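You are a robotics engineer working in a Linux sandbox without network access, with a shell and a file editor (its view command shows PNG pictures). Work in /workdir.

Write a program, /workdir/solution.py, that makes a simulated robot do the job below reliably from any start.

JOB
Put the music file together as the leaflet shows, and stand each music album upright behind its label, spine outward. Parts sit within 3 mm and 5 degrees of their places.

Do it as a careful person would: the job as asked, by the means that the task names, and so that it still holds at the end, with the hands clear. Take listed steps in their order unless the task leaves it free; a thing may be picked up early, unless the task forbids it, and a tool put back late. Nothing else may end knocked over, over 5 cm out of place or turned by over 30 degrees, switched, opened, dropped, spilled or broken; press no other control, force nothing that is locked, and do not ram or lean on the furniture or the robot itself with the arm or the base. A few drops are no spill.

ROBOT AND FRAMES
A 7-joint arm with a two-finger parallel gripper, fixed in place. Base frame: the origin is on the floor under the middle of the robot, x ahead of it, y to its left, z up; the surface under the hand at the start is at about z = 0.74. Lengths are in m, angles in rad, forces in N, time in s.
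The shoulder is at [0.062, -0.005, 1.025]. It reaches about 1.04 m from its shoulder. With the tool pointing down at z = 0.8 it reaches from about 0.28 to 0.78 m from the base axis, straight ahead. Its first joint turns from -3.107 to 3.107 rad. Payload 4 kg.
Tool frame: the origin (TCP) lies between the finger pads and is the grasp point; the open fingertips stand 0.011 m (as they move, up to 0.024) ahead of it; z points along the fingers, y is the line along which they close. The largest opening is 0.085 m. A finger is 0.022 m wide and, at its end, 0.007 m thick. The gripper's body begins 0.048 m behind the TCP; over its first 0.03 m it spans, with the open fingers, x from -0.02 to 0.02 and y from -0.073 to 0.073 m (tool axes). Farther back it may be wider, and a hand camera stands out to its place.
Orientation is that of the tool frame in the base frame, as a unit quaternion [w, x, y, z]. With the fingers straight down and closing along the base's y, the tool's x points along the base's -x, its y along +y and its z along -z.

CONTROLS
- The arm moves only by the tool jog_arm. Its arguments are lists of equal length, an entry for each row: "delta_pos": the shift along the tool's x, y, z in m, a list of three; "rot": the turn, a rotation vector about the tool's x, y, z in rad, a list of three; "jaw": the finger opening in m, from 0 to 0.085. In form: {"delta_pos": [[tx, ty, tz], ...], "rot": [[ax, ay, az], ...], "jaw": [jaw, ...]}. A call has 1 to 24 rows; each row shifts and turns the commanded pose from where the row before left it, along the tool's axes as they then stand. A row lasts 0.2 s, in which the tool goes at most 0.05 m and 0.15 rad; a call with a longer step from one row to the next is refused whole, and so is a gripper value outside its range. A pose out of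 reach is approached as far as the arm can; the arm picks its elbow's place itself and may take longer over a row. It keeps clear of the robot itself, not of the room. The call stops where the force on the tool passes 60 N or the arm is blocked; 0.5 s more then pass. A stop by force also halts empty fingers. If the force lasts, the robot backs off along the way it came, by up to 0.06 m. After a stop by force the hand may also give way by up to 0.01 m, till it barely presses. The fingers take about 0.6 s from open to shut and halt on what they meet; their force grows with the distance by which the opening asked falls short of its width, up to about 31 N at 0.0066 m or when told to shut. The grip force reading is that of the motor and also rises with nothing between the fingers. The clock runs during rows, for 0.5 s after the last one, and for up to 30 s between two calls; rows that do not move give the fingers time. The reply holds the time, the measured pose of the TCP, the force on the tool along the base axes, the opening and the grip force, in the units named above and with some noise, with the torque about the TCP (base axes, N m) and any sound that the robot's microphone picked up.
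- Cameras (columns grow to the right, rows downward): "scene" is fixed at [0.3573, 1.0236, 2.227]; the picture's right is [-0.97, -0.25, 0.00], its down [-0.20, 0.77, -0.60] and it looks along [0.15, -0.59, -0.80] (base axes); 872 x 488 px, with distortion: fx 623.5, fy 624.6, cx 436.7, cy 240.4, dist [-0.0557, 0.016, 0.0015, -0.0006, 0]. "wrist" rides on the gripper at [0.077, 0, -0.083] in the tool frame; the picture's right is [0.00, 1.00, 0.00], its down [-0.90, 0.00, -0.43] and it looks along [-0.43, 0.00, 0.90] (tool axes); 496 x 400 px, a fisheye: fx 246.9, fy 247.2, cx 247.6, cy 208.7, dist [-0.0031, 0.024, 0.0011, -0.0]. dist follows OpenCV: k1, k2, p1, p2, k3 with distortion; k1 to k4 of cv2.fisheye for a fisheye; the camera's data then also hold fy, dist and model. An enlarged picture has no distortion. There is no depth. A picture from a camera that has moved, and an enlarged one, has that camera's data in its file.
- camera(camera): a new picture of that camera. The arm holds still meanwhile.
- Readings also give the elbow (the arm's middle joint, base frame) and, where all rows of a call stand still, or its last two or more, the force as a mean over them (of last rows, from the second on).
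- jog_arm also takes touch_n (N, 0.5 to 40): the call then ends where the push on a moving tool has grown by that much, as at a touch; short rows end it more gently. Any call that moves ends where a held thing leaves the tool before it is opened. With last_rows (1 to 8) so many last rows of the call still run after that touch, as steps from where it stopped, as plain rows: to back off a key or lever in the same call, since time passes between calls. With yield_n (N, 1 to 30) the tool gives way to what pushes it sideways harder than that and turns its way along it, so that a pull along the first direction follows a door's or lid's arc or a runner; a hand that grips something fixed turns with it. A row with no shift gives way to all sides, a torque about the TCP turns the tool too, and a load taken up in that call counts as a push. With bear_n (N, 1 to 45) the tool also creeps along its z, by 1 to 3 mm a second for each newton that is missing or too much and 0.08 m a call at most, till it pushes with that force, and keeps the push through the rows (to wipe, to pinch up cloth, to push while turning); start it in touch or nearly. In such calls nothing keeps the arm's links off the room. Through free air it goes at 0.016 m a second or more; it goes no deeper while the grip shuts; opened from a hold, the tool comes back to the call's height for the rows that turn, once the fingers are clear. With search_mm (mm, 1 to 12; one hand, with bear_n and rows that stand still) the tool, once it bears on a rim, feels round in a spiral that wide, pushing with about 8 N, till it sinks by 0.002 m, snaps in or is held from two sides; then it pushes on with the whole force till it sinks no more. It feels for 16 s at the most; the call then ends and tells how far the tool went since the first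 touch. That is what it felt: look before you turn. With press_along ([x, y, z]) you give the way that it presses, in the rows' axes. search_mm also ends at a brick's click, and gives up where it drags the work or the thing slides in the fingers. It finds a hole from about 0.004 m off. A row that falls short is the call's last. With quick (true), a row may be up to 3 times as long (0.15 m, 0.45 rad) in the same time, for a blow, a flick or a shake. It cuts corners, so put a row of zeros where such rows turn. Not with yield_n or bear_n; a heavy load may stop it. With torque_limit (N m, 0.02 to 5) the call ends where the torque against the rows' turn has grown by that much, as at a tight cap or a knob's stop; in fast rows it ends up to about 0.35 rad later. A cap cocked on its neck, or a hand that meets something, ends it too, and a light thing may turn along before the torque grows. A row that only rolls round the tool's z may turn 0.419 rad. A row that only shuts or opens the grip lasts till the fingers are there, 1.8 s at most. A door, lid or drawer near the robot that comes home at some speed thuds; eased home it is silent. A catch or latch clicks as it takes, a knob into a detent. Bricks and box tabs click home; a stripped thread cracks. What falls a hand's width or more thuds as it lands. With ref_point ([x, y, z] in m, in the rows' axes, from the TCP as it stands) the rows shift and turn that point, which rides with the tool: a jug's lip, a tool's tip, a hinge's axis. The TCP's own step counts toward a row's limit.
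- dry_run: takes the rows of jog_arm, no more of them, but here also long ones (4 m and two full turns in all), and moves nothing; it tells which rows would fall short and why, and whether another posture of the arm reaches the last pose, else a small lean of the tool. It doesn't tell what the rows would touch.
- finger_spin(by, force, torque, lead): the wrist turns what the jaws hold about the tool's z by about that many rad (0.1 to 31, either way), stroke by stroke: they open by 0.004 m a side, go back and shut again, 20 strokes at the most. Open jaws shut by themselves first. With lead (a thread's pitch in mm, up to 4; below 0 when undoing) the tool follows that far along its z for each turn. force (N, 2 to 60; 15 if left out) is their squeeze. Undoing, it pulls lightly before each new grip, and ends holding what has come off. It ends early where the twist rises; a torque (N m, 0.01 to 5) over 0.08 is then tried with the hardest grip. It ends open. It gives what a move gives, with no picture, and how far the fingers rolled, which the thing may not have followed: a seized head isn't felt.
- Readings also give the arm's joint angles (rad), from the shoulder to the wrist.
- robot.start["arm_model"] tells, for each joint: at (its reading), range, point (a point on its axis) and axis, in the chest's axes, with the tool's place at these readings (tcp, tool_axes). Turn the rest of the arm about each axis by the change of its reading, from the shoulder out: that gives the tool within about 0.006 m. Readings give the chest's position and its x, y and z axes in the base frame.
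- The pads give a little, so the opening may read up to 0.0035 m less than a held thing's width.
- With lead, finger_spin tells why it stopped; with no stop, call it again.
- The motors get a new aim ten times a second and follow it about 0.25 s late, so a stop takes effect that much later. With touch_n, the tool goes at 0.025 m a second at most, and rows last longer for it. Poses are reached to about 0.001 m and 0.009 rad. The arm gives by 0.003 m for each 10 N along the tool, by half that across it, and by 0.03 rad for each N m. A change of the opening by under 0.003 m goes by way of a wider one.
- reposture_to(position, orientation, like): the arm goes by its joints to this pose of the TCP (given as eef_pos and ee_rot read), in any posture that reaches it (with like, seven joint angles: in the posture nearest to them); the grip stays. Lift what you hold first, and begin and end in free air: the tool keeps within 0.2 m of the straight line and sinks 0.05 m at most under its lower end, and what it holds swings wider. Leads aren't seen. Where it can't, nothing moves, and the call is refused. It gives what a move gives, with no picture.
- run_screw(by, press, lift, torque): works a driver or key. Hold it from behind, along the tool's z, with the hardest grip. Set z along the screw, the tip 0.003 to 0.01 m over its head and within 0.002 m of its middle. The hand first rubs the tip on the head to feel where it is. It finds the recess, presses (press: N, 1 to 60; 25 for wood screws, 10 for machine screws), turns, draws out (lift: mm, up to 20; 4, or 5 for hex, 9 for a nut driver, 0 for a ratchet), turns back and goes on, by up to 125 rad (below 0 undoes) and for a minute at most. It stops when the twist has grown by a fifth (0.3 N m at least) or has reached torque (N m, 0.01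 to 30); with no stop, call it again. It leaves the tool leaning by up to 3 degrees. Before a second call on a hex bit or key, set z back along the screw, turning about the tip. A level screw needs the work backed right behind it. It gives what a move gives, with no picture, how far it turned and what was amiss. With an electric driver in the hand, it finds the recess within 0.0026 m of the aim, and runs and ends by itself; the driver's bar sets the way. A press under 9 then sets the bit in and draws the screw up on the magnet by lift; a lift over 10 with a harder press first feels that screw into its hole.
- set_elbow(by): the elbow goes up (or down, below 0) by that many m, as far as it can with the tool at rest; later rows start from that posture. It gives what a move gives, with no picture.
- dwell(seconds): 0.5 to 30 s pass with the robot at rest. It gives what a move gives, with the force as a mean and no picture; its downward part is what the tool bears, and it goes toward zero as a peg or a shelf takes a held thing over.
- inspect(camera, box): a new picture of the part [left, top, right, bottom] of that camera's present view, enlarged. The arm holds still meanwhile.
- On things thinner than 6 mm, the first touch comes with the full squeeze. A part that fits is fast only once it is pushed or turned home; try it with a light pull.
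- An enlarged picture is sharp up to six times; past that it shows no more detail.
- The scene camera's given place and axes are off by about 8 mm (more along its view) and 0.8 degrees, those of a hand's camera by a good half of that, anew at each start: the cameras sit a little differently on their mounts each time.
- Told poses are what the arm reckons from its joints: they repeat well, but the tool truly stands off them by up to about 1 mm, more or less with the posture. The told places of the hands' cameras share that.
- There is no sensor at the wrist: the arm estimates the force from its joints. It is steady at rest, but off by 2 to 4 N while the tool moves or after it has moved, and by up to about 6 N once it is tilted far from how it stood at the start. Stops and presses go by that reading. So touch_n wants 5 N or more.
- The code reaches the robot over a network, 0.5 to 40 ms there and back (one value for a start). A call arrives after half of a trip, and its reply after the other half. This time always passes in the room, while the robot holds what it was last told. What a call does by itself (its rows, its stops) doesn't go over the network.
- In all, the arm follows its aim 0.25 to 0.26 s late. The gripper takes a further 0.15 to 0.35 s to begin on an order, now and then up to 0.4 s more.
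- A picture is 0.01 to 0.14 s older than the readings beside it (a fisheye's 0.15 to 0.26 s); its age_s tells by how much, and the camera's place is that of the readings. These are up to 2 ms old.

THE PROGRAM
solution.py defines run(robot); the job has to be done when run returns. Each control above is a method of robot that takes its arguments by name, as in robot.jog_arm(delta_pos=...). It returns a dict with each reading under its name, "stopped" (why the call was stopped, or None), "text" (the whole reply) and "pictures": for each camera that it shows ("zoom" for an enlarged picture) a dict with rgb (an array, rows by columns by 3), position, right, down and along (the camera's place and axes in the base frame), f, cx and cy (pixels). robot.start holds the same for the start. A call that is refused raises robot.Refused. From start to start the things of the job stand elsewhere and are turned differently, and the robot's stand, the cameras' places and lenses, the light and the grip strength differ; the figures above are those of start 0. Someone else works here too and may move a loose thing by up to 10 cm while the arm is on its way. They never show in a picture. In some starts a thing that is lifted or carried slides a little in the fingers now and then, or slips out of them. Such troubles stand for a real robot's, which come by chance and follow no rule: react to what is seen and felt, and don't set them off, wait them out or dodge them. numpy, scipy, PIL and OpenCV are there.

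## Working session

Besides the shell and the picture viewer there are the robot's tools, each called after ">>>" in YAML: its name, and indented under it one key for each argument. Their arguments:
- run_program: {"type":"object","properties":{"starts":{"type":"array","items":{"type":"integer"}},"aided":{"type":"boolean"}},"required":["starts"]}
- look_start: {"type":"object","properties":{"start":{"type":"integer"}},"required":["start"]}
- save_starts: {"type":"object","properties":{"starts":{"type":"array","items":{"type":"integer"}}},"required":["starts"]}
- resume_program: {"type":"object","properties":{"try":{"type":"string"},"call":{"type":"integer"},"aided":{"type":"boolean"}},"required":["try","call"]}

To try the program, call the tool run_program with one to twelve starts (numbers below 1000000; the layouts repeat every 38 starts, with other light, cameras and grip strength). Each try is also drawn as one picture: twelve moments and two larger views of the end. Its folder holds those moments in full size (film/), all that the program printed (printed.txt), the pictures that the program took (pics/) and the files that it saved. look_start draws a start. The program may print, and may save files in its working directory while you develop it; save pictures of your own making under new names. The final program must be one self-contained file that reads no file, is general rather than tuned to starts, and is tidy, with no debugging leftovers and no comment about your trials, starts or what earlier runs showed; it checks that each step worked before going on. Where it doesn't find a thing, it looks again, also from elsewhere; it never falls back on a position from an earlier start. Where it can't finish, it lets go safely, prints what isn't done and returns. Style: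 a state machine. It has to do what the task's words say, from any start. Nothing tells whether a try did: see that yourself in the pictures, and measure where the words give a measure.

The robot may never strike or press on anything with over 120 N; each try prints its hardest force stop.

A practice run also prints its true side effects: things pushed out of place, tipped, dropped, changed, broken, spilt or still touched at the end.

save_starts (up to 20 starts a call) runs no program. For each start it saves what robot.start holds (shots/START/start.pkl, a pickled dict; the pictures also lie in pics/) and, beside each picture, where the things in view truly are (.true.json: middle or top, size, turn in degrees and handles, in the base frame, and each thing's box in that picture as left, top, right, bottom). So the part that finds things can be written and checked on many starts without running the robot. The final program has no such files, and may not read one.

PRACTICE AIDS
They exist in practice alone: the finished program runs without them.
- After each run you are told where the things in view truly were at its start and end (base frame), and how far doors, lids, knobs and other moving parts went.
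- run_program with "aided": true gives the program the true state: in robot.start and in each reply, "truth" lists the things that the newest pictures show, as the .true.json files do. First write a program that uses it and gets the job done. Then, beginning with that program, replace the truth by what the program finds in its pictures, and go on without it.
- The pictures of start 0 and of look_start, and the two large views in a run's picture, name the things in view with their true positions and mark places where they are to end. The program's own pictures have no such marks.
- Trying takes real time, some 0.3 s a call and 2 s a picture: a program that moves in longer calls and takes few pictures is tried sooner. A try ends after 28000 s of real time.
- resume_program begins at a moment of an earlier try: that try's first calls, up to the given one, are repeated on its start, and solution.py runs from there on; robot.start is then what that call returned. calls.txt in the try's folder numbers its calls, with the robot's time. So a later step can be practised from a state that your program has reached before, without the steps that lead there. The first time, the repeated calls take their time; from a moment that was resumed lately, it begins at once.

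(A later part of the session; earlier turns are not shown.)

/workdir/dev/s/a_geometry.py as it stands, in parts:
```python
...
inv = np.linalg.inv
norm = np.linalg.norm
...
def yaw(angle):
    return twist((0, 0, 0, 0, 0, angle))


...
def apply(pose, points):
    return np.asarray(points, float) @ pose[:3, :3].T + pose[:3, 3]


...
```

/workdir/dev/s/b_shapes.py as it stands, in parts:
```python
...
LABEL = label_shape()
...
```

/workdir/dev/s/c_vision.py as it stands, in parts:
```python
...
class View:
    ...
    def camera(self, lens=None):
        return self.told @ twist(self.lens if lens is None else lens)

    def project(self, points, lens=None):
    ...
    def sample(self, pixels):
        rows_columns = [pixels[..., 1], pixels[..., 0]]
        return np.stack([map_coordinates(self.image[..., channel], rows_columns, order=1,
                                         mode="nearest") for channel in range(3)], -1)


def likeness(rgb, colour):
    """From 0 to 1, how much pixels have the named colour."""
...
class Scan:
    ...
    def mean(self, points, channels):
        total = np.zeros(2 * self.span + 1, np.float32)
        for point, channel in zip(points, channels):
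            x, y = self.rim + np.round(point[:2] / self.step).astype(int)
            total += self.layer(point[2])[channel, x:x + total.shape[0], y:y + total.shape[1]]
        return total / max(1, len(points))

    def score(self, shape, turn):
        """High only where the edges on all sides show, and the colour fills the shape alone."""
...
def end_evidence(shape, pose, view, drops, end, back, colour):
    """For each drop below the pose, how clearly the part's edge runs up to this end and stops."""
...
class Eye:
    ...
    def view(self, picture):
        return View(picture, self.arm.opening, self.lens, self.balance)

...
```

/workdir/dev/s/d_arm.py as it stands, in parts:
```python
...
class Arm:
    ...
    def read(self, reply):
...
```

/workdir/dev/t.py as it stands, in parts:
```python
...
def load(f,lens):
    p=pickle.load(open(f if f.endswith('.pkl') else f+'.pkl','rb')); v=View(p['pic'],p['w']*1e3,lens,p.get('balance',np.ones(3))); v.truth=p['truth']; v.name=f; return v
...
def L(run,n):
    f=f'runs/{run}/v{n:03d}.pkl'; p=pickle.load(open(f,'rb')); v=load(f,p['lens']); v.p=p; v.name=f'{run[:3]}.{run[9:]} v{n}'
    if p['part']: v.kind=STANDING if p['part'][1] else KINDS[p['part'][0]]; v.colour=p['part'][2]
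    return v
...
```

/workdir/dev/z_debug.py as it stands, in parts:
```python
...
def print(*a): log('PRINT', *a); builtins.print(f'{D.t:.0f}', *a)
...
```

```bash
cd /workdir; cat > dev/t14.py <<'E'
exec(open('/workdir/dev/t.py').read())
import collections
def width_cue(shape, pose, view, drops, colour):
    length, width, top = shape.size
    x, y, height = apply(inv(pose), view.camera()[:3, 3]) - (0, 0, top)
    xs, ys = np.linspace(22, min(62, x + 20), 14), np.arange(-13, 13, 0.1)
    best = np.zeros(len(drops))
    for turn in np.arange(-1, 1.1, 0.5):
        points = np.stack(np.broadcast_arrays(xs[:, None], ys, top), -1)
        colours = view.sample(view.project(apply(pose @ yaw(turn), points)))
        slope = norm(colours[:, 3:] - colours[:, :-3], axis=2)
        slope = (slope / (slope + 15)).mean(0)
        middles, half = np.arange(-2.5, 2.6, 0.1)[:, None], width / 2 * height / (height + drops)
        left, right = (np.interp(middles + side * half, ys[1:-2] + 0.05, slope) for side in (-1, 1))
        best = np.maximum(best, (left * right).max(0))
    return best
def pick(score,drops):
    k=score.argmax(); o=np.where(abs(drops-drops[k])>6,score,0); j=o.argmax()
    return drops[k],score[k],drops[j],o[j]/score[k]
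if __name__=='__main__':
  rows=pickle.load(open('dev/held018.pk','rb')); R=collections.defaultdict(list); drops=np.arange(-8,45,0.2)
  for run,n,t,st,kind,col,ref,sag,cl,e in rows:
    if not kind.startswith('album') or st in('STAND_UP',) or (st=='PUT_BACK' and run[9:] in('4','5')) or (run[9:] in('9','43') and t>620): continue
    v=L(run,n); P=v.tool@v.p['held']; d,s,d2,r=pick(width_cue(v.kind.shape,P,v,drops,col),drops)
    R[kind,run[9:]].append((d-e[2],s,r))
    if abs(d-e[2])>4 or r>0.85: print(run[9:],n,st,kind,col,round(d,1),round(s,2),round(d2,1),round(r,2),e.round(1))
  for k,a in sorted(R.items()): print(k,len(a),np.percentile(a,[0,50,100],0).T.ravel().round(2))
E
python3 dev/t14.py
```

```text
4 118 GRASP album yellow 0.6 0.59 13.6 0.91 [-1.5  0.9 -0.7]
4 119 GRASP album yellow 0.6 0.57 13.6 0.95 [-1.6  0.7 -0.9]
4 130 GRASP album red 0.6 0.42 13.8 0.88 [-1.7  0.8 -0.7]
4 143 CARRY albumS red 3.8 0.67 9.8 0.69 [-1.4  0.7 -0.4]
4 148 GRASP album green 29.4 0.4 12.0 0.95 [-2.3  0.8 -1.1]
4 149 GRASP album green 27.6 0.39 -0.6 0.91 [-2.2  1.  -1.1]
4 155 CARRY albumS green 0.8 0.53 8.8 0.9 [-1.6  0.5 -1.5]
4 160 GRASP album purple 13.4 0.41 0.6 0.99 [-1.7  0.5 -0.9]
4 161 GRASP album purple 27.4 0.37 13.4 0.96 [-1.9  0.9 -0.8]
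4 167 CARRY albumS purple 3.8 0.56 9.8 0.75 [-1.3  0.6 -0.8]
4 172 GRASP album blue 13.6 0.4 0.6 0.98 [-1.5  0.9 -0.8]
4 173 GRASP album blue 13.6 0.31 19.6 0.94 [-1.7  0.2 -0.9]
5 124 GRASP album yellow 0.6 0.62 11.0 0.88 [-1.2  0.9 -0.7]
5 125 GRASP album yellow 0.6 0.56 11.0 0.92 [-1.1  0.9 -0.5]
5 143 GRASP album red 0.6 0.38 12.2 0.94 [-1.6  0.4 -1. ]
5 160 GRASP album green 11.0 0.45 26.8 0.98 [-0.9  1.  -0.7]
5 161 GRASP album green 26.8 0.42 4.8 0.96 [-1.   0.3 -1.1]
5 167 CARRY albumS green 3.6 0.61 9.6 0.67 [-1.2  0.3 -1.3]
5 172 GRASP album purple 0.6 0.44 9.6 0.99 [-2.1  1.2 -0.4]
5 173 GRASP album purple 25.0 0.41 12.2 0.98 [-2.4  0.8 -1. ]
5 184 INSERT albumS purple 8.0 0.79 -4.4 0.86 [-2.5  0.6  5. ]
5 189 GRASP album blue 0.6 0.44 13.6 0.95 [-2.3  1.3 -0.5]
5 190 GRASP album blue 16.6 0.33 0.6 0.94 [-1.7  0.4 -0.9]
7 121 GRASP album yellow 1.4 0.6 11.6 0.94 [-0.1 -0.6 -0.4]
7 122 GRASP album yellow 0.6 0.58 11.6 0.92 [-0.3 -0.7 -0.4]
7 133 GRASP album red -1.4 0.45 13.0 0.89 [-0.9 -0.3 -0.6]
7 134 GRASP album red 0.6 0.43 10.4 0.89 [-1.  -0.3 -0.9]
7 145 GRASP album green -1.4 0.45 25.6 1.0 [ 0.1 -0.7 -0.9]
7 146 GRASP album green 25.6 0.43 10.4 0.95 [-0.1 -0.6 -0.6]
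7 157 GRASP album purple 11.8 0.47 -2.4 0.94 [-1.3 -0.  -1. ]
7 158 GRASP album purple 11.8 0.45 23.8 0.98 [-1.3 -1.  -0.8]
7 161 GRASP albumS purple 2.0 0.81 -4.4 0.87 [ 0.3 -0.1 -0.7]
7 162 GRASP albumS purple 2.0 0.75 -7.6 0.89 [ 0.8 -0.3 -0.2]
7 164 CARRY albumS purple 3.4 0.56 -6.6 0.95 [ 1.  -0.1 -1.2]
7 169 GRASP album blue 13.0 0.34 1.4 0.95 [-0.2 -0.5 -0.4]
7 170 GRASP album blue 1.4 0.38 13.0 0.93 [-0.1  0.3 -0.4]
7 176 CARRY albumS blue 3.2 0.63 -6.6 0.9 [ 1.2 -0.6 -1.3]
9 119 GRASP album yellow 1.2 0.71 9.4 0.89 [1.8 0.1 0.1]
9 120 GRASP album yellow 1.2 0.66 9.4 0.92 [ 1.5 -0.3  0.3]
9 123 GRASP album yellow 1.2 0.72 10.2 0.97 [ 0.  -0.   0.3]
9 124 GRASP album yellow 9.4 0.67 1.2 0.99 [ 0.  -0.2  0. ]
14 118 GRASP album yellow 0.6 0.65 13.2 0.91 [-0.8 -0.4 -0.3]
14 119 GRASP album yellow 0.6 0.65 13.2 0.91 [-0.5  0.2  0.2]
14 131 GRASP album red 0.6 0.43 13.6 0.94 [-1.5 -0.  -0.4]
14 142 GRASP album green 26.8 0.39 -8.0 0.97 [-0.8 -0.1 -0.2]
14 143 GRASP album green 26.8 0.42 -3.2 0.97 [-0.2  0.3 -0. ]
14 149 CARRY albumS green 2.0 0.56 -8.0 0.92 [-0.1  0.  -0.8]
14 154 GRASP album purple 24.0 0.41 11.8 0.92 [-0.6 -0.1 -0.4]
14 155 GRASP album purple 24.2 0.42 11.8 0.88 [-0.5 -0.2 -0.4]
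14 166 GRASP album blue 0.6 0.4 12.0 0.97 [-0.6  0.6 -0.7]
14 167 GRASP album blue 12.0 0.32 18.0 0.91 [-0.3 -0.2 -0.7]
31 118 GRASP album yellow 1.4 0.62 10.8 0.94 [-1.4  0.4  0.1]
31 119 GRASP album yellow 10.8 0.55 1.4 0.99 [-1.2  0.4  0.6]
31 125 CARRY albumS yellow 6.4 0.56 0.4 0.88 [-1.1  0.2 -0. ]
31 131 GRASP album red 1.4 0.37 12.2 0.98 [-1.3 -0.  -0.1]
31 142 GRASP album green 0.6 0.4 10.8 0.98 [-1.8  0.2 -0. ]
31 143 GRASP album green 12.2 0.39 26.6 1.0 [-1.2  0.2  0.1]
31 149 CARRY albumS green 2.0 0.6 8.0 0.92 [-1.9 -0.4  0.2]
31 154 GRASP album purple 0.6 0.43 12.2 0.99 [-1.7  0.1 -0.1]
31 155 GRASP album purple 12.2 0.4 24.8 0.96 [-2.   0.2  0.4]
31 161 CARRY albumS purple 0.8 0.59 8.0 0.97 [-1.1  0.1  0.3]
31 166 GRASP album blue 1.4 0.45 13.4 0.92 [-1.5 -0.2 -0.2]
31 167 GRASP album blue 16.4 0.35 1.4 0.89 [-1.  -0.2 -0.4]
40 118 GRASP album yellow 0.6 0.6 11.2 0.91 [-1.  -0.8 -0.6]
40 119 GRASP album yellow 0.6 0.57 11.2 0.94 [-1.2 -0.3 -0.6]
40 125 CARRY albumS yellow 2.0 0.61 8.0 0.88 [ 0.4 -0.4  0.1]
40 130 GRASP album red 0.6 0.51 12.6 0.9 [-0.9 -0.9 -0.4]
40 131 GRASP album red 11.4 0.4 0.6 0.98 [-0.4 -0.9 -0.7]
40 142 GRASP album green 25.8 0.43 11.2 0.99 [-1.  -0.7 -0.6]
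40 143 GRASP album green 25.8 0.44 -6.0 0.94 [-0.5 -1.  -0.9]
40 154 GRASP album purple 12.6 0.44 0.4 0.98 [-2.4 -0.2 -0.6]
40 155 GRASP album purple 11.4 0.42 24.0 1.0 [-2.5 -0.9 -1. ]
40 161 CARRY albumS purple 3.6 0.61 9.6 0.77 [-0.3 -0.9 -0.6]
40 166 GRASP album blue 1.6 0.41 12.6 0.9 [ 0.4 -0.9 -0.6]
40 167 GRASP album blue 0.6 0.35 12.6 0.96 [ 0.3 -0.  -0.8]
40 170 GRASP albumS blue 2.2 0.8 -3.8 0.9 [-0.8 -0.5 -0.8]
42 119 GRASP album yellow 1.6 0.58 11.8 0.9 [-0.5  0.4 -0.2]
42 120 GRASP album yellow 0.6 0.54 11.8 0.93 [-1.  -0.4 -0.1]
42 131 GRASP album red 0.6 0.42 12.0 0.91 [-0.4 -0.5 -0.1]
42 132 GRASP album red 0.6 0.36 12.0 0.95 [-0.3 -0.2 -0. ]
42 143 GRASP album green 25.2 0.37 11.6 0.96 [-1.5  0.3 -0. ]
42 144 GRASP album green 25.2 0.36 -2.2 0.92 [-1.6  0.4  0.3]
42 150 CARRY albumS green 0.6 0.51 7.8 0.88 [-0.1  0.4 -0.7]
42 155 GRASP album purple 12.8 0.38 23.6 0.98 [-0.5  0.2 -0.2]
42 156 GRASP album purple 23.4 0.32 -1.4 1.0 [ 0.3  0.2 21.3]
42 159 GRASP album purple 11.6 0.38 23.6 0.94 [-1.2 -0.4 -0.1]
42 160 GRASP album purple 23.6 0.36 11.6 0.96 [-1.3 -0.2 -0.2]
42 197 GRASP album blue 10.4 0.27 25.2 0.94 [-1.9  0.2 -0.5]
42 198 GRASP album blue 10.4 0.31 25.2 0.96 [-2.2  0.3 -0.3]
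43 119 GRASP album yellow 1.2 0.5 10.2 0.87 [-0.9  0.4  0.1]
43 120 GRASP album yellow 0.6 0.44 10.2 0.95 [-0.4 -0.2  0.2]
43 123 GRASP album yellow 0.4 0.48 9.4 0.94 [-1.8  0.2 -0.1]
43 124 GRASP album yellow 10.4 0.45 0.4 0.99 [-1.9 -0.4 -0.4]
44 118 GRASP album yellow 1.2 0.61 9.8 0.91 [-0.4 -0.6  0.5]
44 119 GRASP album yellow 0.6 0.56 9.8 0.94 [-0.4 -0.9  0.7]
44 125 CARRY albumS yellow 7.4 0.59 1.4 0.93 [-2.1 -0.7  0.6]
44 131 GRASP album red 11.0 0.38 -7.4 0.99 [-2.2 -0.5  0.8]
44 142 GRASP album green 11.0 0.41 1.2 0.99 [-2.1 -0.7  0.3]
44 143 GRASP album green 24.2 0.41 11.0 0.97 [-1.9 -1.1  0.7]
44 149 CARRY albumS green 0.6 0.57 7.4 0.96 [-1.9 -1.1  0.2]
44 154 GRASP album purple 9.6 0.45 1.2 1.0 [-1.  -0.8  0.4]
44 155 GRASP album purple 22.4 0.44 11.0 0.99 [-1.  -0.3  0.6]
44 166 GRASP album blue 1.4 0.42 12.2 0.93 [-1.6 -0.6  0.2]
44 167 GRASP album blue 12.2 0.38 1.4 0.93 [-1.6 -0.8  0.4]
('album', '14') 10 [ 0.39  6.98 27.04  0.32  0.42  0.65  0.84  0.91  0.97]
('album', '31') 10 [ 0.64  1.58 16.75  0.35  0.42  0.62  0.83  0.97  1.  ]
('album', '4') 10 [ 1.31 14.36 30.46  0.31  0.4   0.59  0.82  0.95  0.99]
('album', '40') 10 [ 1.03  7.13 26.68  0.35  0.44  0.6   0.9   0.95  1.  ]
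('album', '42') 12 [ 0.62 10.78 25.23  0.27  0.36  0.58  0.9   0.94  1.  ]
('album', '43') 4 [ 0.35  0.77 10.83  0.44  0.46  0.5   0.87  0.95  0.99]
('album', '44') 10 [-0.14  9.7  23.46  0.38  0.43  0.61  0.84  0.96  1.  ]
('album', '5') 10 [ 1.01  1.46 27.87  0.33  0.44  0.62  0.84  0.94  0.99]
('album', '7') 10 [-0.82  1.83 26.18  0.34  0.45  0.6   0.89  0.94  1.  ]
('album', '9') 4 [0.87 0.98 9.37 0.66 0.69 0.72 0.89 0.94 0.99]
('albumS', '14') 15 [1.29 2.35 3.4  0.56 0.81 0.85 0.68 0.75 0.92]
('albumS', '31') 15 [0.48 2.11 6.43 0.56 0.79 0.82 0.67 0.73 0.97]
('albumS', '4') 15 [1.38 2.81 4.6  0.53 0.8  0.83 0.68 0.73 0.9 ]
('albumS', '40') 15 [1.16 2.47 4.21 0.56 0.82 0.83 0.72 0.75 0.9 ]
('albumS', '42') 30 [1.12 2.29 3.92 0.51 0.82 0.85 0.63 0.71 0.88]
('albumS', '44') 15 [0.   1.48 6.85 0.56 0.79 0.82 0.66 0.7  0.96]
('albumS', '5') 18 [1.62 2.81 4.85 0.6  0.83 0.87 0.65 0.72 0.86]
('albumS', '7') 15 [0.89 2.66 4.55 0.56 0.8  0.83 0.67 0.78 0.95]
```

```bash
cd /workdir; cat > dev/t15.py <<'E'
exec(open('/workdir/dev/t14.py').read().split("if __name__")[0])
def width_cue(shape, pose, view, drops, colour, mode=0):
    length, width, top = shape.size
    x, y, height = apply(inv(pose), view.camera()[:3, 3]) - (0, 0, top)
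    xs, ys = np.linspace(18, min(length/2-10, x + 22), 24), np.arange(-13, 13, 0.1)
    middles, half = np.arange(-2.5, 2.6, 0.05)[:, None], (width - 0.2) / 2 * height / (height + drops)
    best = np.zeros(len(drops))
    for turn in np.arange(-1, 1.1, 0.25):
        points = np.stack(np.broadcast_arrays(xs[:, None], ys, top), -1)
        colours = view.sample(view.project(apply(pose @ yaw(turn), points)))
        own = np.median(colours[:, abs(ys) < 5], (0,1) if colour else 1, keepdims=True)
        off = norm(colours - own, axis=2); off = off/(off+(30 if mode==0 else 15))
        slope = (off[:, 4:] - off[:, :-4]).mean(0)
        left, right = (np.interp(middles + side * half, ys[2:-2], np.maximum(side*slope,0)) for side in (-1, 1))
        best = np.maximum(best, np.sqrt(left * right).max(0))
    return best
rows=pickle.load(open('dev/held018.pk','rb')); R=collections.defaultdict(list); drops=np.arange(-8,45,0.2)
for run,n,t,st,kind,col,ref,sag,cl,e in rows:
    if not kind.startswith('album') or st in('STAND_UP',) or (st=='PUT_BACK' and run[9:] in('4','5')) or (run[9:] in('9','43') and t>620): continue
    v=L(run,n); P=v.tool@v.p['held']
    for mode in (0,1):
        d,s,d2,r=pick(width_cue(v.kind.shape,P,v,drops,col if kind=='album' else None,mode),drops)
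        R[kind,mode].append((d-e[2],s,r))
        if mode==0 and (abs(d-e[2])>4 or r>0.85) and len(R['x'])<12: R['x'].append((0,0,0)); print(run[9:],n,st,kind,col,round(d,1),round(s,2),round(d2,1),round(r,2),e.round(1))
for k,a in R.items(): print(k,len(a),np.percentile(a,[0,5,50,95,100],0).T.ravel().round(2))
E
python3 dev/t15.py
```

```text
4 122 GRASP albumS yellow 4.8 0.4 11.6 0.75 [-1.6  0.8 -1. ]
4 123 GRASP albumS yellow 4.6 0.38 11.6 0.77 [-1.6  0.4 -0.6]
4 125 CARRY albumS yellow 5.4 0.26 15.4 0.83 [-1.1  0.4 -0.4]
4 130 GRASP album red 4.8 0.2 10.8 0.6 [-1.7  0.8 -0.7]
4 131 GRASP album red 11.8 0.21 5.8 0.62 [-1.6 -0.   5.9]
4 140 GRASP albumS red 5.4 0.39 11.6 0.74 [-0.8  0.9 -0.9]
4 141 GRASP albumS red 5.4 0.39 11.6 0.76 [-1.4  0.7 -0.6]
4 143 CARRY albumS red 5.6 0.28 -0.6 0.83 [-1.4  0.7 -0.4]
4 148 GRASP album green 4.2 0.2 10.2 0.64 [-2.3  0.8 -1.1]
4 149 GRASP album green 3.6 0.18 10.0 0.71 [-2.2  1.  -1.1]
4 152 GRASP albumS green 5.6 0.42 11.6 0.71 [-0.9  0.9 -0.9]
4 153 GRASP albumS green 5.6 0.39 12.4 0.75 [-0.9  0.6 -0.3]
('album', 0) 90 [-1.18 -0.47  2.68  5.14  5.9   0.12  0.13  0.19  0.35  0.36  0.3   0.38  0.58  0.73  0.77]
('album', 1) 90 [-1.18 -0.37  3.01  5.26  6.11  0.09  0.11  0.19  0.31  0.34  0.32  0.39  0.57  0.81  0.9 ]
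('albumS', 0) 138 [-3.25  3.72  5.68  7.86 13.89  0.21  0.23  0.38  0.42  0.48  0.49  0.63  0.76  0.92  0.98]
x 12 [0. 0. 0. 0. 0. 0. 0. 0. 0. 0. 0. 0. 0. 0. 0.]
('albumS', 1) 138 [-3.12  4.3   6.08 13.41 15.    0.19  0.22  0.34  0.4   0.46  0.5   0.71  0.88  0.98  1.  ]
```

```bash
cd /workdir; cat > dev/t16.py <<'E'
exec(open('/workdir/dev/t14.py').read().split("if __name__")[0])
def label_cue(shape, pose, view, drops, colour):
    def colours(corner, steps):
        points = apply(pose, corner) - drops[:, None] * (0, 0, 1)
        tip = view.project(points); across = view.project(points + pose[:3, 1]) - tip
        down = view.project(points - (0, 0, 1)) - tip
        down *= (norm(across, axis=1) / norm(down, axis=1))[:, None]
        return view.sample(tip[:, None] + down[:, None] * np.array(steps)[:, None])
    face, top = (colours((12, 0, 62), side * np.linspace(0.4, 2, 6)) for side in (1, -1))
    lit, shaded = face.max(2).mean(1), top.max(2).mean(1)
    head = likeness(face, colour).mean(1) * np.maximum(lit - shaded, 0) / (lit + 10)
    return head, end_evidence(shape, pose, view, drops, (12, 0, 0), (0, 0, 1), colour)
rows=pickle.load(open('dev/held018.pk','rb')); R=collections.defaultdict(list); drops=np.arange(-8,45,0.2)
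for run,n,t,st,kind,col,ref,sag,cl,e in rows:
    if kind!='label': continue
    v=L(run,n); P=v.tool@v.p['held']; a,b=label_cue(LABEL,P,v,drops,col)
    for mode,sc in enumerate((a,b,a*(0.3+maximum_filter1d(b,41)))):
        d,s,d2,r=pick(sc,drops); R[mode].append((d-e[2],s,r))
        if mode==2 and (abs(d-e[2])>3 or r>0.6 or abs(e[2])>4) and len(R['x'])<12: R['x'].append((0,0,0)); print(run[9:],n,st,kind,col,round(d,1),round(s,2),round(d2,1),round(r,2),e.round(1),np.round(pick(a,drops),2))
for k,a in R.items(): print(k,len(a),np.percentile(a,[0,5,50,95,100],0).T.ravel().round(2))
E
python3 dev/t16.py
```

```text
5 83 INSERT label yellow -3.2 0.74 10.6 0.01 [-0.2 -0.1 -0.1] [-3.2   0.64 10.6   0.02]
9 77 INSERT label yellow -2.6 0.49 4.8 0.0 [0.3 0.4 0.6] [-2.6  0.4 38.6  0. ]
9 78 INSERT label yellow -1.0 0.47 -7.0 0.6 [0.6 0.8 0.7] [-1.    0.43 -7.    0.6 ]
19 106 GRASP label blue 21.8 0.25 12.2 0.43 [ 1.5  1.2 24. ] [21.8   0.62 15.8   0.35]
19 108 CARRY label blue 15.2 0.6 9.2 0.23 [ 0.3  0.8 16.9] [15.2   0.68  9.2   0.23]
0 167 [-3.21 -2.3  -1.35 -0.26  0.3   0.4   0.54  0.62  0.68  0.72  0.    0.01  0.18  0.61  0.84]
1 167 [-17.59  -2.     0.04   1.68   2.38   0.35   0.48   0.74   0.88   0.94   0.03   0.04   0.07   0.16   0.32]
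2 167 [-3.21 -2.3  -1.36 -0.26  0.3   0.25  0.48  0.62  0.74  0.79  0.    0.    0.07  0.22  0.6 ]
x 5 [0. 0. 0. 0. 0. 0. 0. 0. 0. 0. 0. 0. 0. 0. 0.]
```

```bash
cd /workdir; cat > dev/t15.py <<'E'
exec(open('/workdir/dev/t14.py').read().split("if __name__")[0])
def width_cue(shape, pose, view, drops, colour, mode=0):
    length, width, top = shape.size
    x, y, height = apply(inv(pose), view.camera()[:3, 3]) - (0, 0, top)
    xs, ys = np.linspace(18, min(length/2-10, x + 22), 24), np.arange(-13, 13, 0.1)
    middles, half = np.arange(-2.5, 2.6, 0.05)[:, None], (width - 0.2) / 2 * height / (height + drops)
    best = np.zeros(len(drops))
    for turn in np.arange(-1, 1.1, 0.25):
        points = np.stack(np.broadcast_arrays(xs[:, None], ys, top), -1)
        colours = view.sample(view.project(apply(pose @ yaw(turn), points)))
        step = norm(colours[:, 4:] - colours[:, :-4], axis=2)
        slope = np.quantile(step, (0.25, 0.35,0.25)[mode], 0); slope = slope/(slope+(40,40,100)[mode])
        left, right = (np.interp(middles + side * half, ys[2:-2], slope) for side in (-1, 1))
        best = np.maximum(best, np.sqrt(left * right).max(0))
    return best
rows=pickle.load(open('dev/held018.pk','rb')); R=collections.defaultdict(list); drops=np.arange(-8,45,0.2)
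for run,n,t,st,kind,col,ref,sag,cl,e in rows:
    if not kind.startswith('album') or st in('STAND_UP',) or (st=='PUT_BACK' and run[9:] in('4','5')) or (run[9:] in('9','43') and t>620): continue
    v=L(run,n); P=v.tool@v.p['held']
    for mode in (0,1,2):
        d,s,d2,r=pick(width_cue(v.kind.shape,P,v,drops,col if kind=='album' else None,mode),drops)
        R[kind,mode].append((d-e[2],s,r))
        if mode==2 and (abs(d-e[2])>4 or r>0.85) and len(R['x'])<12: R['x'].append((0,0,0)); print(run[9:],n,st,kind,col,round(d,1),round(s,2),round(d2,1),round(r,2),e.round(1))
for k,a in R.items(): print(k,len(a),np.percentile(a,[0,5,50,95,100],0).T.ravel().round(2))
E
python3 dev/t15.py
```

```text
4 155 CARRY albumS green -0.8 0.31 7.2 0.91 [-1.6  0.5 -1.5]
5 184 INSERT albumS purple 6.6 0.56 -5.2 0.89 [-2.5  0.6  5. ]
7 162 GRASP albumS purple 0.6 0.54 -8.0 0.86 [ 0.8 -0.3 -0.2]
7 164 CARRY albumS purple 0.0 0.33 6.0 0.92 [ 1.  -0.1 -1.2]
14 149 CARRY albumS green 0.0 0.35 6.6 0.87 [-0.1  0.  -0.8]
14 155 GRASP album purple -1.8 0.16 4.2 0.86 [-0.5 -0.2 -0.4]
31 125 CARRY albumS yellow 5.8 0.34 -0.2 0.86 [-1.1  0.2 -0. ]
31 161 CARRY albumS purple 0.6 0.4 6.6 0.85 [-1.1  0.1  0.3]
40 170 GRASP albumS blue 1.4 0.6 -4.6 0.95 [-0.8 -0.5 -0.8]
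42 150 CARRY albumS green -0.6 0.3 7.2 0.88 [-0.1  0.4 -0.7]
44 125 CARRY albumS yellow 5.4 0.37 -0.6 0.89 [-2.1 -0.7  0.6]
44 149 CARRY albumS green 0.0 0.36 6.0 0.96 [-1.9 -1.1  0.2]
('album', 0) 90 [-1.43 -0.6   0.2   1.42  1.98  0.28  0.34  0.45  0.64  0.7   0.47  0.52  0.63  0.8   0.89]
('album', 1) 90 [-1.14 -0.58  0.31  1.43  1.79  0.36  0.39  0.5   0.68  0.73  0.45  0.52  0.65  0.79  0.93]
('album', 2) 90 [-1.43 -0.6   0.2   1.42  1.98  0.14  0.17  0.25  0.42  0.48  0.39  0.45  0.55  0.76  0.86]
('albumS', 0) 138 [-0.8  -0.23  0.84  2.41  5.83  0.49  0.55  0.79  0.84  0.86  0.66  0.69  0.76  0.92  0.99]
('albumS', 1) 138 [-6.85 -0.37  0.83  2.21  5.26  0.55  0.59  0.8   0.85  0.86  0.7   0.72  0.78  0.91  0.98]
('albumS', 2) 138 [-0.8  -0.23  0.84  2.43  5.83  0.3   0.34  0.61  0.68  0.71  0.54  0.57  0.65  0.88  0.96]
x 12 [0. 0. 0. 0. 0. 0. 0. 0. 0. 0. 0. 0. 0. 0. 0.]
```

```bash
cd /workdir; ls; ls dev dev/s; cat dev/build.sh; wc -l dev/s/*; cat dev/s/a_geometry.py dev/s/b_shapes.py
```

```text
dev
pics
runs
shots
solution.py
start0
dev:
ba0.py
base.py
build.sh
cal0.npy
held018.pk
kin.py
meas.pkl
measure.py
mon.sh
mont.py
ortho.py
s
sl.sh
sub.py
t.py
t1.py
t10.py
t11.py
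t12.py
t13.py
t14.py
t15.py
t16.py
t2.py
t3.py
t4.py
t5.py
t6.py
t7.py
t8.py
t9.py
x
z_debug.py

dev/s:
a_geometry.py
b_shapes.py
c_vision.py
d_arm.py
e_job.py
#!/bin/bash
cd /workdir; cat dev/s/[a-e]_*.py > solution.py
if [ "$1" != final ]; then cat dev/z_debug.py >> solution.py; [ -n "$1" ] && echo "$1" >> solution.py; fi
python3 -c "exec(compile(open('solution.py').read(),'solution.py','exec'))" && wc -l solution.py
   64 dev/s/a_geometry.py
  121 dev/s/b_shapes.py
  333 dev/s/c_vision.py
  144 dev/s/d_arm.py
  598 dev/s/e_job.py
 1260 total
"""Put the music file together and stand each album upright behind its label.

Lengths are in mm and angles in degrees, except at the calls to the robot. Poses are 4 x 4
matrices. The hand camera finds everything by fitting edge models to its pictures.
"""
import enum
import itertools
from dataclasses import dataclass

import cv2
import numpy as np
from scipy.ndimage import map_coordinates, maximum_filter1d
from scipy.spatial.transform import Rotation

inv = np.linalg.inv
norm = np.linalg.norm


# ---------------------------------------------------------------- poses

def frame(axes, origin):
    pose = np.eye(4)
    pose[:3, :3], pose[:3, 3] = axes, origin
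    return pose


def shift(x=0.0, y=0.0, z=0.0):
    return frame(np.eye(3), (x, y, z))


def twist(values):
    """The pose given by three shifts and a rotation vector."""
    return frame(cv2.Rodrigues(np.radians(np.array(values[3:6], float)))[0], values[:3])


def untwist(pose):
    return np.r_[pose[:3, 3], Rotation.from_matrix(pose[:3, :3]).as_rotvec(degrees=True)]


def pitch(angle):
    return twist((0, 0, 0, 0, angle, 0))


def yaw(angle):
    return twist((0, 0, 0, 0, 0, angle))


def heading(pose):
    return np.degrees(np.arctan2(pose[1, 0], pose[0, 0]))


def apply(pose, points):
    return np.asarray(points, float) @ pose[:3, :3].T + pose[:3, 3]


def distance(a, b):
    return norm(a[:3, 3] - b[:3, 3])


def pointing(lean=0.0):
    """Fingers down with the camera on the far side, leaning so that they point ahead."""
    return pitch(-lean) @ np.diag([1.0, -1.0, -1.0, 1.0])


# ---------------------------------------------------------------- what the things look like

class Shape:
    """Edge samples of a thing's top faces, the boxes that it fills and where its colour shows.

    The origin is in the middle of the foot. A flat part has its length along x and z up.
    """

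    def __init__(self, size, pale=False):
        self.size, self.pale = np.array(size, float), pale
        self.points, self.along, self.inward = (np.zeros((0, 3)) for _ in range(3))
        self.groups, self.boxes = [], np.zeros((0, 2, 3))
        self.painted, self.bare = np.zeros((0, 3)), np.zeros((0, 3))
        # The ends that the camera sees of a held part, each with the way along the part from it.
        self.ends = [(self.size * (0.5, 0, 1), (-1, 0, 0))]

    def edge(self, start, end, inward, count, group=None):
        self.groups += [group or str(inward)] * count
        start, end = np.array(start, float), np.array(end, float)
        steps = (np.arange(count)[:, None] + 1) / (count + 1)
        self.points = np.r_[self.points, start + (end - start) * steps]
        self.along = np.r_[self.along, [(end - start) / norm(end - start)] * count]
        self.inward = np.r_[self.inward, [inward] * count]

    def block(self, xs, ys, top, sides="", foot=0.0, spacing=7.0, least=2):
        """A box; sides names the edges of its top face that show, in capitals the upper ones."""
        (x0, x1), (y0, y1) = sorted(xs), sorted(ys)
        self.boxes = np.r_[self.boxes, [[(x0, y0, foot), (x1, y1, top)]]]
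        rims = {"x": ((x0, y0), (x0, y1), (1, 0, 0)), "X": ((x1, y0), (x1, y1), (-1, 0, 0)),
                "y": ((x0, y0), (x1, y0), (0, 1, 0)), "Y": ((x0, y1), (x1, y1), (0, -1, 0))}
        for start, end, inward in (rims[side] for side in sides):
            count = max(least, int(norm(np.subtract(start, end)) / spacing))
            self.edge((*start, top), (*end, top), inward, count)

    def shoulder(self, front, length, low, high, ys):
        """A wall whose top rises from its front end along a quarter of an ellipse."""
        angles = np.linspace(0, np.pi / 2, 15)
        curve = np.c_[front + length * (1 - np.cos(angles)), low + (high - low) * np.sin(angles)]
        for index, ((x0, z0), (x1, z1)) in enumerate(zip(curve, curve[1:])):
            self.block((x0, x1), ys, z0)
            if index > 2:
                self.edge((x0, min(ys), z0), (x1, min(ys), z1), (0, 1, 0), 1)
                self.edge((x0, max(ys), z0), (x1, max(ys), z1), (0, -1, 0), 1)

    def ending(self, x, z, slope=0.0):
        """More samples on both sides of a flat part's top edge, just short of its end at x."""
        inner = (x - np.sign(x) * 7, z + 7 * slope)
        for side in (-1, 1):
            y = side * self.size[1] / 2
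            self.edge((x, y, z), (inner[0], y, inner[1]), (0, -side, 0), 2, f"ending {x}")

    def corners(self):
        low, high = self.boxes[:, 0].min(0), self.boxes[:, 1].max(0)
        return np.array(list(itertools.product(*zip(low, high))))


def slab_shape(length, thickness, height):
    shape = Shape((length, thickness, height))
    shape.block((-length / 2, length / 2), (-thickness / 2, thickness / 2), height, "xXyY",
                spacing=length / 14, least=4)
    shape.ending(-length / 2, height)
    shape.ending(length / 2, height)
    shape.painted = np.array([(x * length, 0, height) for x in np.linspace(-0.45, 0.45, 10)])
    shape.bare = np.array([(x, 0, height) for x in (-length / 2 - 6, length / 2 + 6)])
    return shape


def label_shape():
    shape = slab_shape(24, 3, 62)
    shape.painted = np.array([(x, 0, z) for x in (-10, -4, 4, 10) for z in (60, 44, 24)])
    shape.bare = np.array([(x, 0, z) for x in (-17, 17) for z in (60, 44)])
    shape.ends = [((12, 0, 0), (0, 0, 1)), ((-12, 0, 62), (1, 0, 0))]
    return shape


def divider_shape():
    shape = Shape((157, 4, 125))
    shape.shoulder(-78.5, 103, 75, 125, (-2, 2))
    shape.block((24.5, 78.5), (-2, 2), 125, "XyY", spacing=9, least=4)
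    shape.edge((-75.7, -2, 87), (-75.7, 2, 87), (1, 0, 0), 3)
    shape.ending(-75.7, 87, slope=1.5)
    shape.ending(78.5, 125)
    shape.painted = np.array([(x, 0, 125) for x in np.linspace(10, 74, 8)])
    shape.bare = np.array([(85, 0, 125)])
    return shape


def file_shape():
    shape = Shape((180, 166, 141), pale=True)
    shape.block((-82.9, -77.9), (-76, 76), 87, "xX")
    shape.block((85.3, 90.3), (-72, 72), 60, "xX")
    for y in DIVIDER_SLOTS:
        for side in (-1, 1):
            shape.block((-77.9, -72), (y + 2.5 * side, y + 5.5 * side), 85, "XyY")
            shape.block((68.3, 80.3), (y + 2.5 * side, y + 5.5 * side), 60, "xyY")
        shape.block((-90, -87.2), (y - 6.2, y + 6.2), 80, "xXyY", foot=48)
    for side in (-1, 1):
        wall = (78 * side, 83 * side)
        shape.shoulder(-84, 118.5, 84, 141, wall)
        shape.block((34.5, 90.3), wall, 141, "XyY")
        for rail in ((75.3, 80.3), (85.3, 90.3)):
            shape.block(rail, (73 * side, 78 * side), 137, "xX")
    return shape


DIVIDER_SLOTS = (-48, -16, 16, 48)
COMPARTMENTS = (64, 32, 0, -32, -64)
FILE = file_shape()
PANEL = slab_shape(155, 4, 160)
DIVIDER = divider_shape()
LABEL = label_shape()
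ALBUM_LYING = slab_shape(210, 14, 148)
ALBUM_STANDING = slab_shape(148, 14, 210)

# Hue, its spread, and the least and the most saturation.
COLOURS = {"red": (0, 12, 0.5, 1), "yellow": (48, 8, 0.55, 1), "green": (127, 20, 0.36, 1),
           "blue": (220, 16, 0.42, 1), "purple": (268, 20, 0.35, 1),
           "pink": (10, 14, 0.18, 0.5), "copper": (14, 16, 0.15, 0.8)}
ALBUM_COLOURS = ("red", "yellow", "green", "blue", "purple")
```

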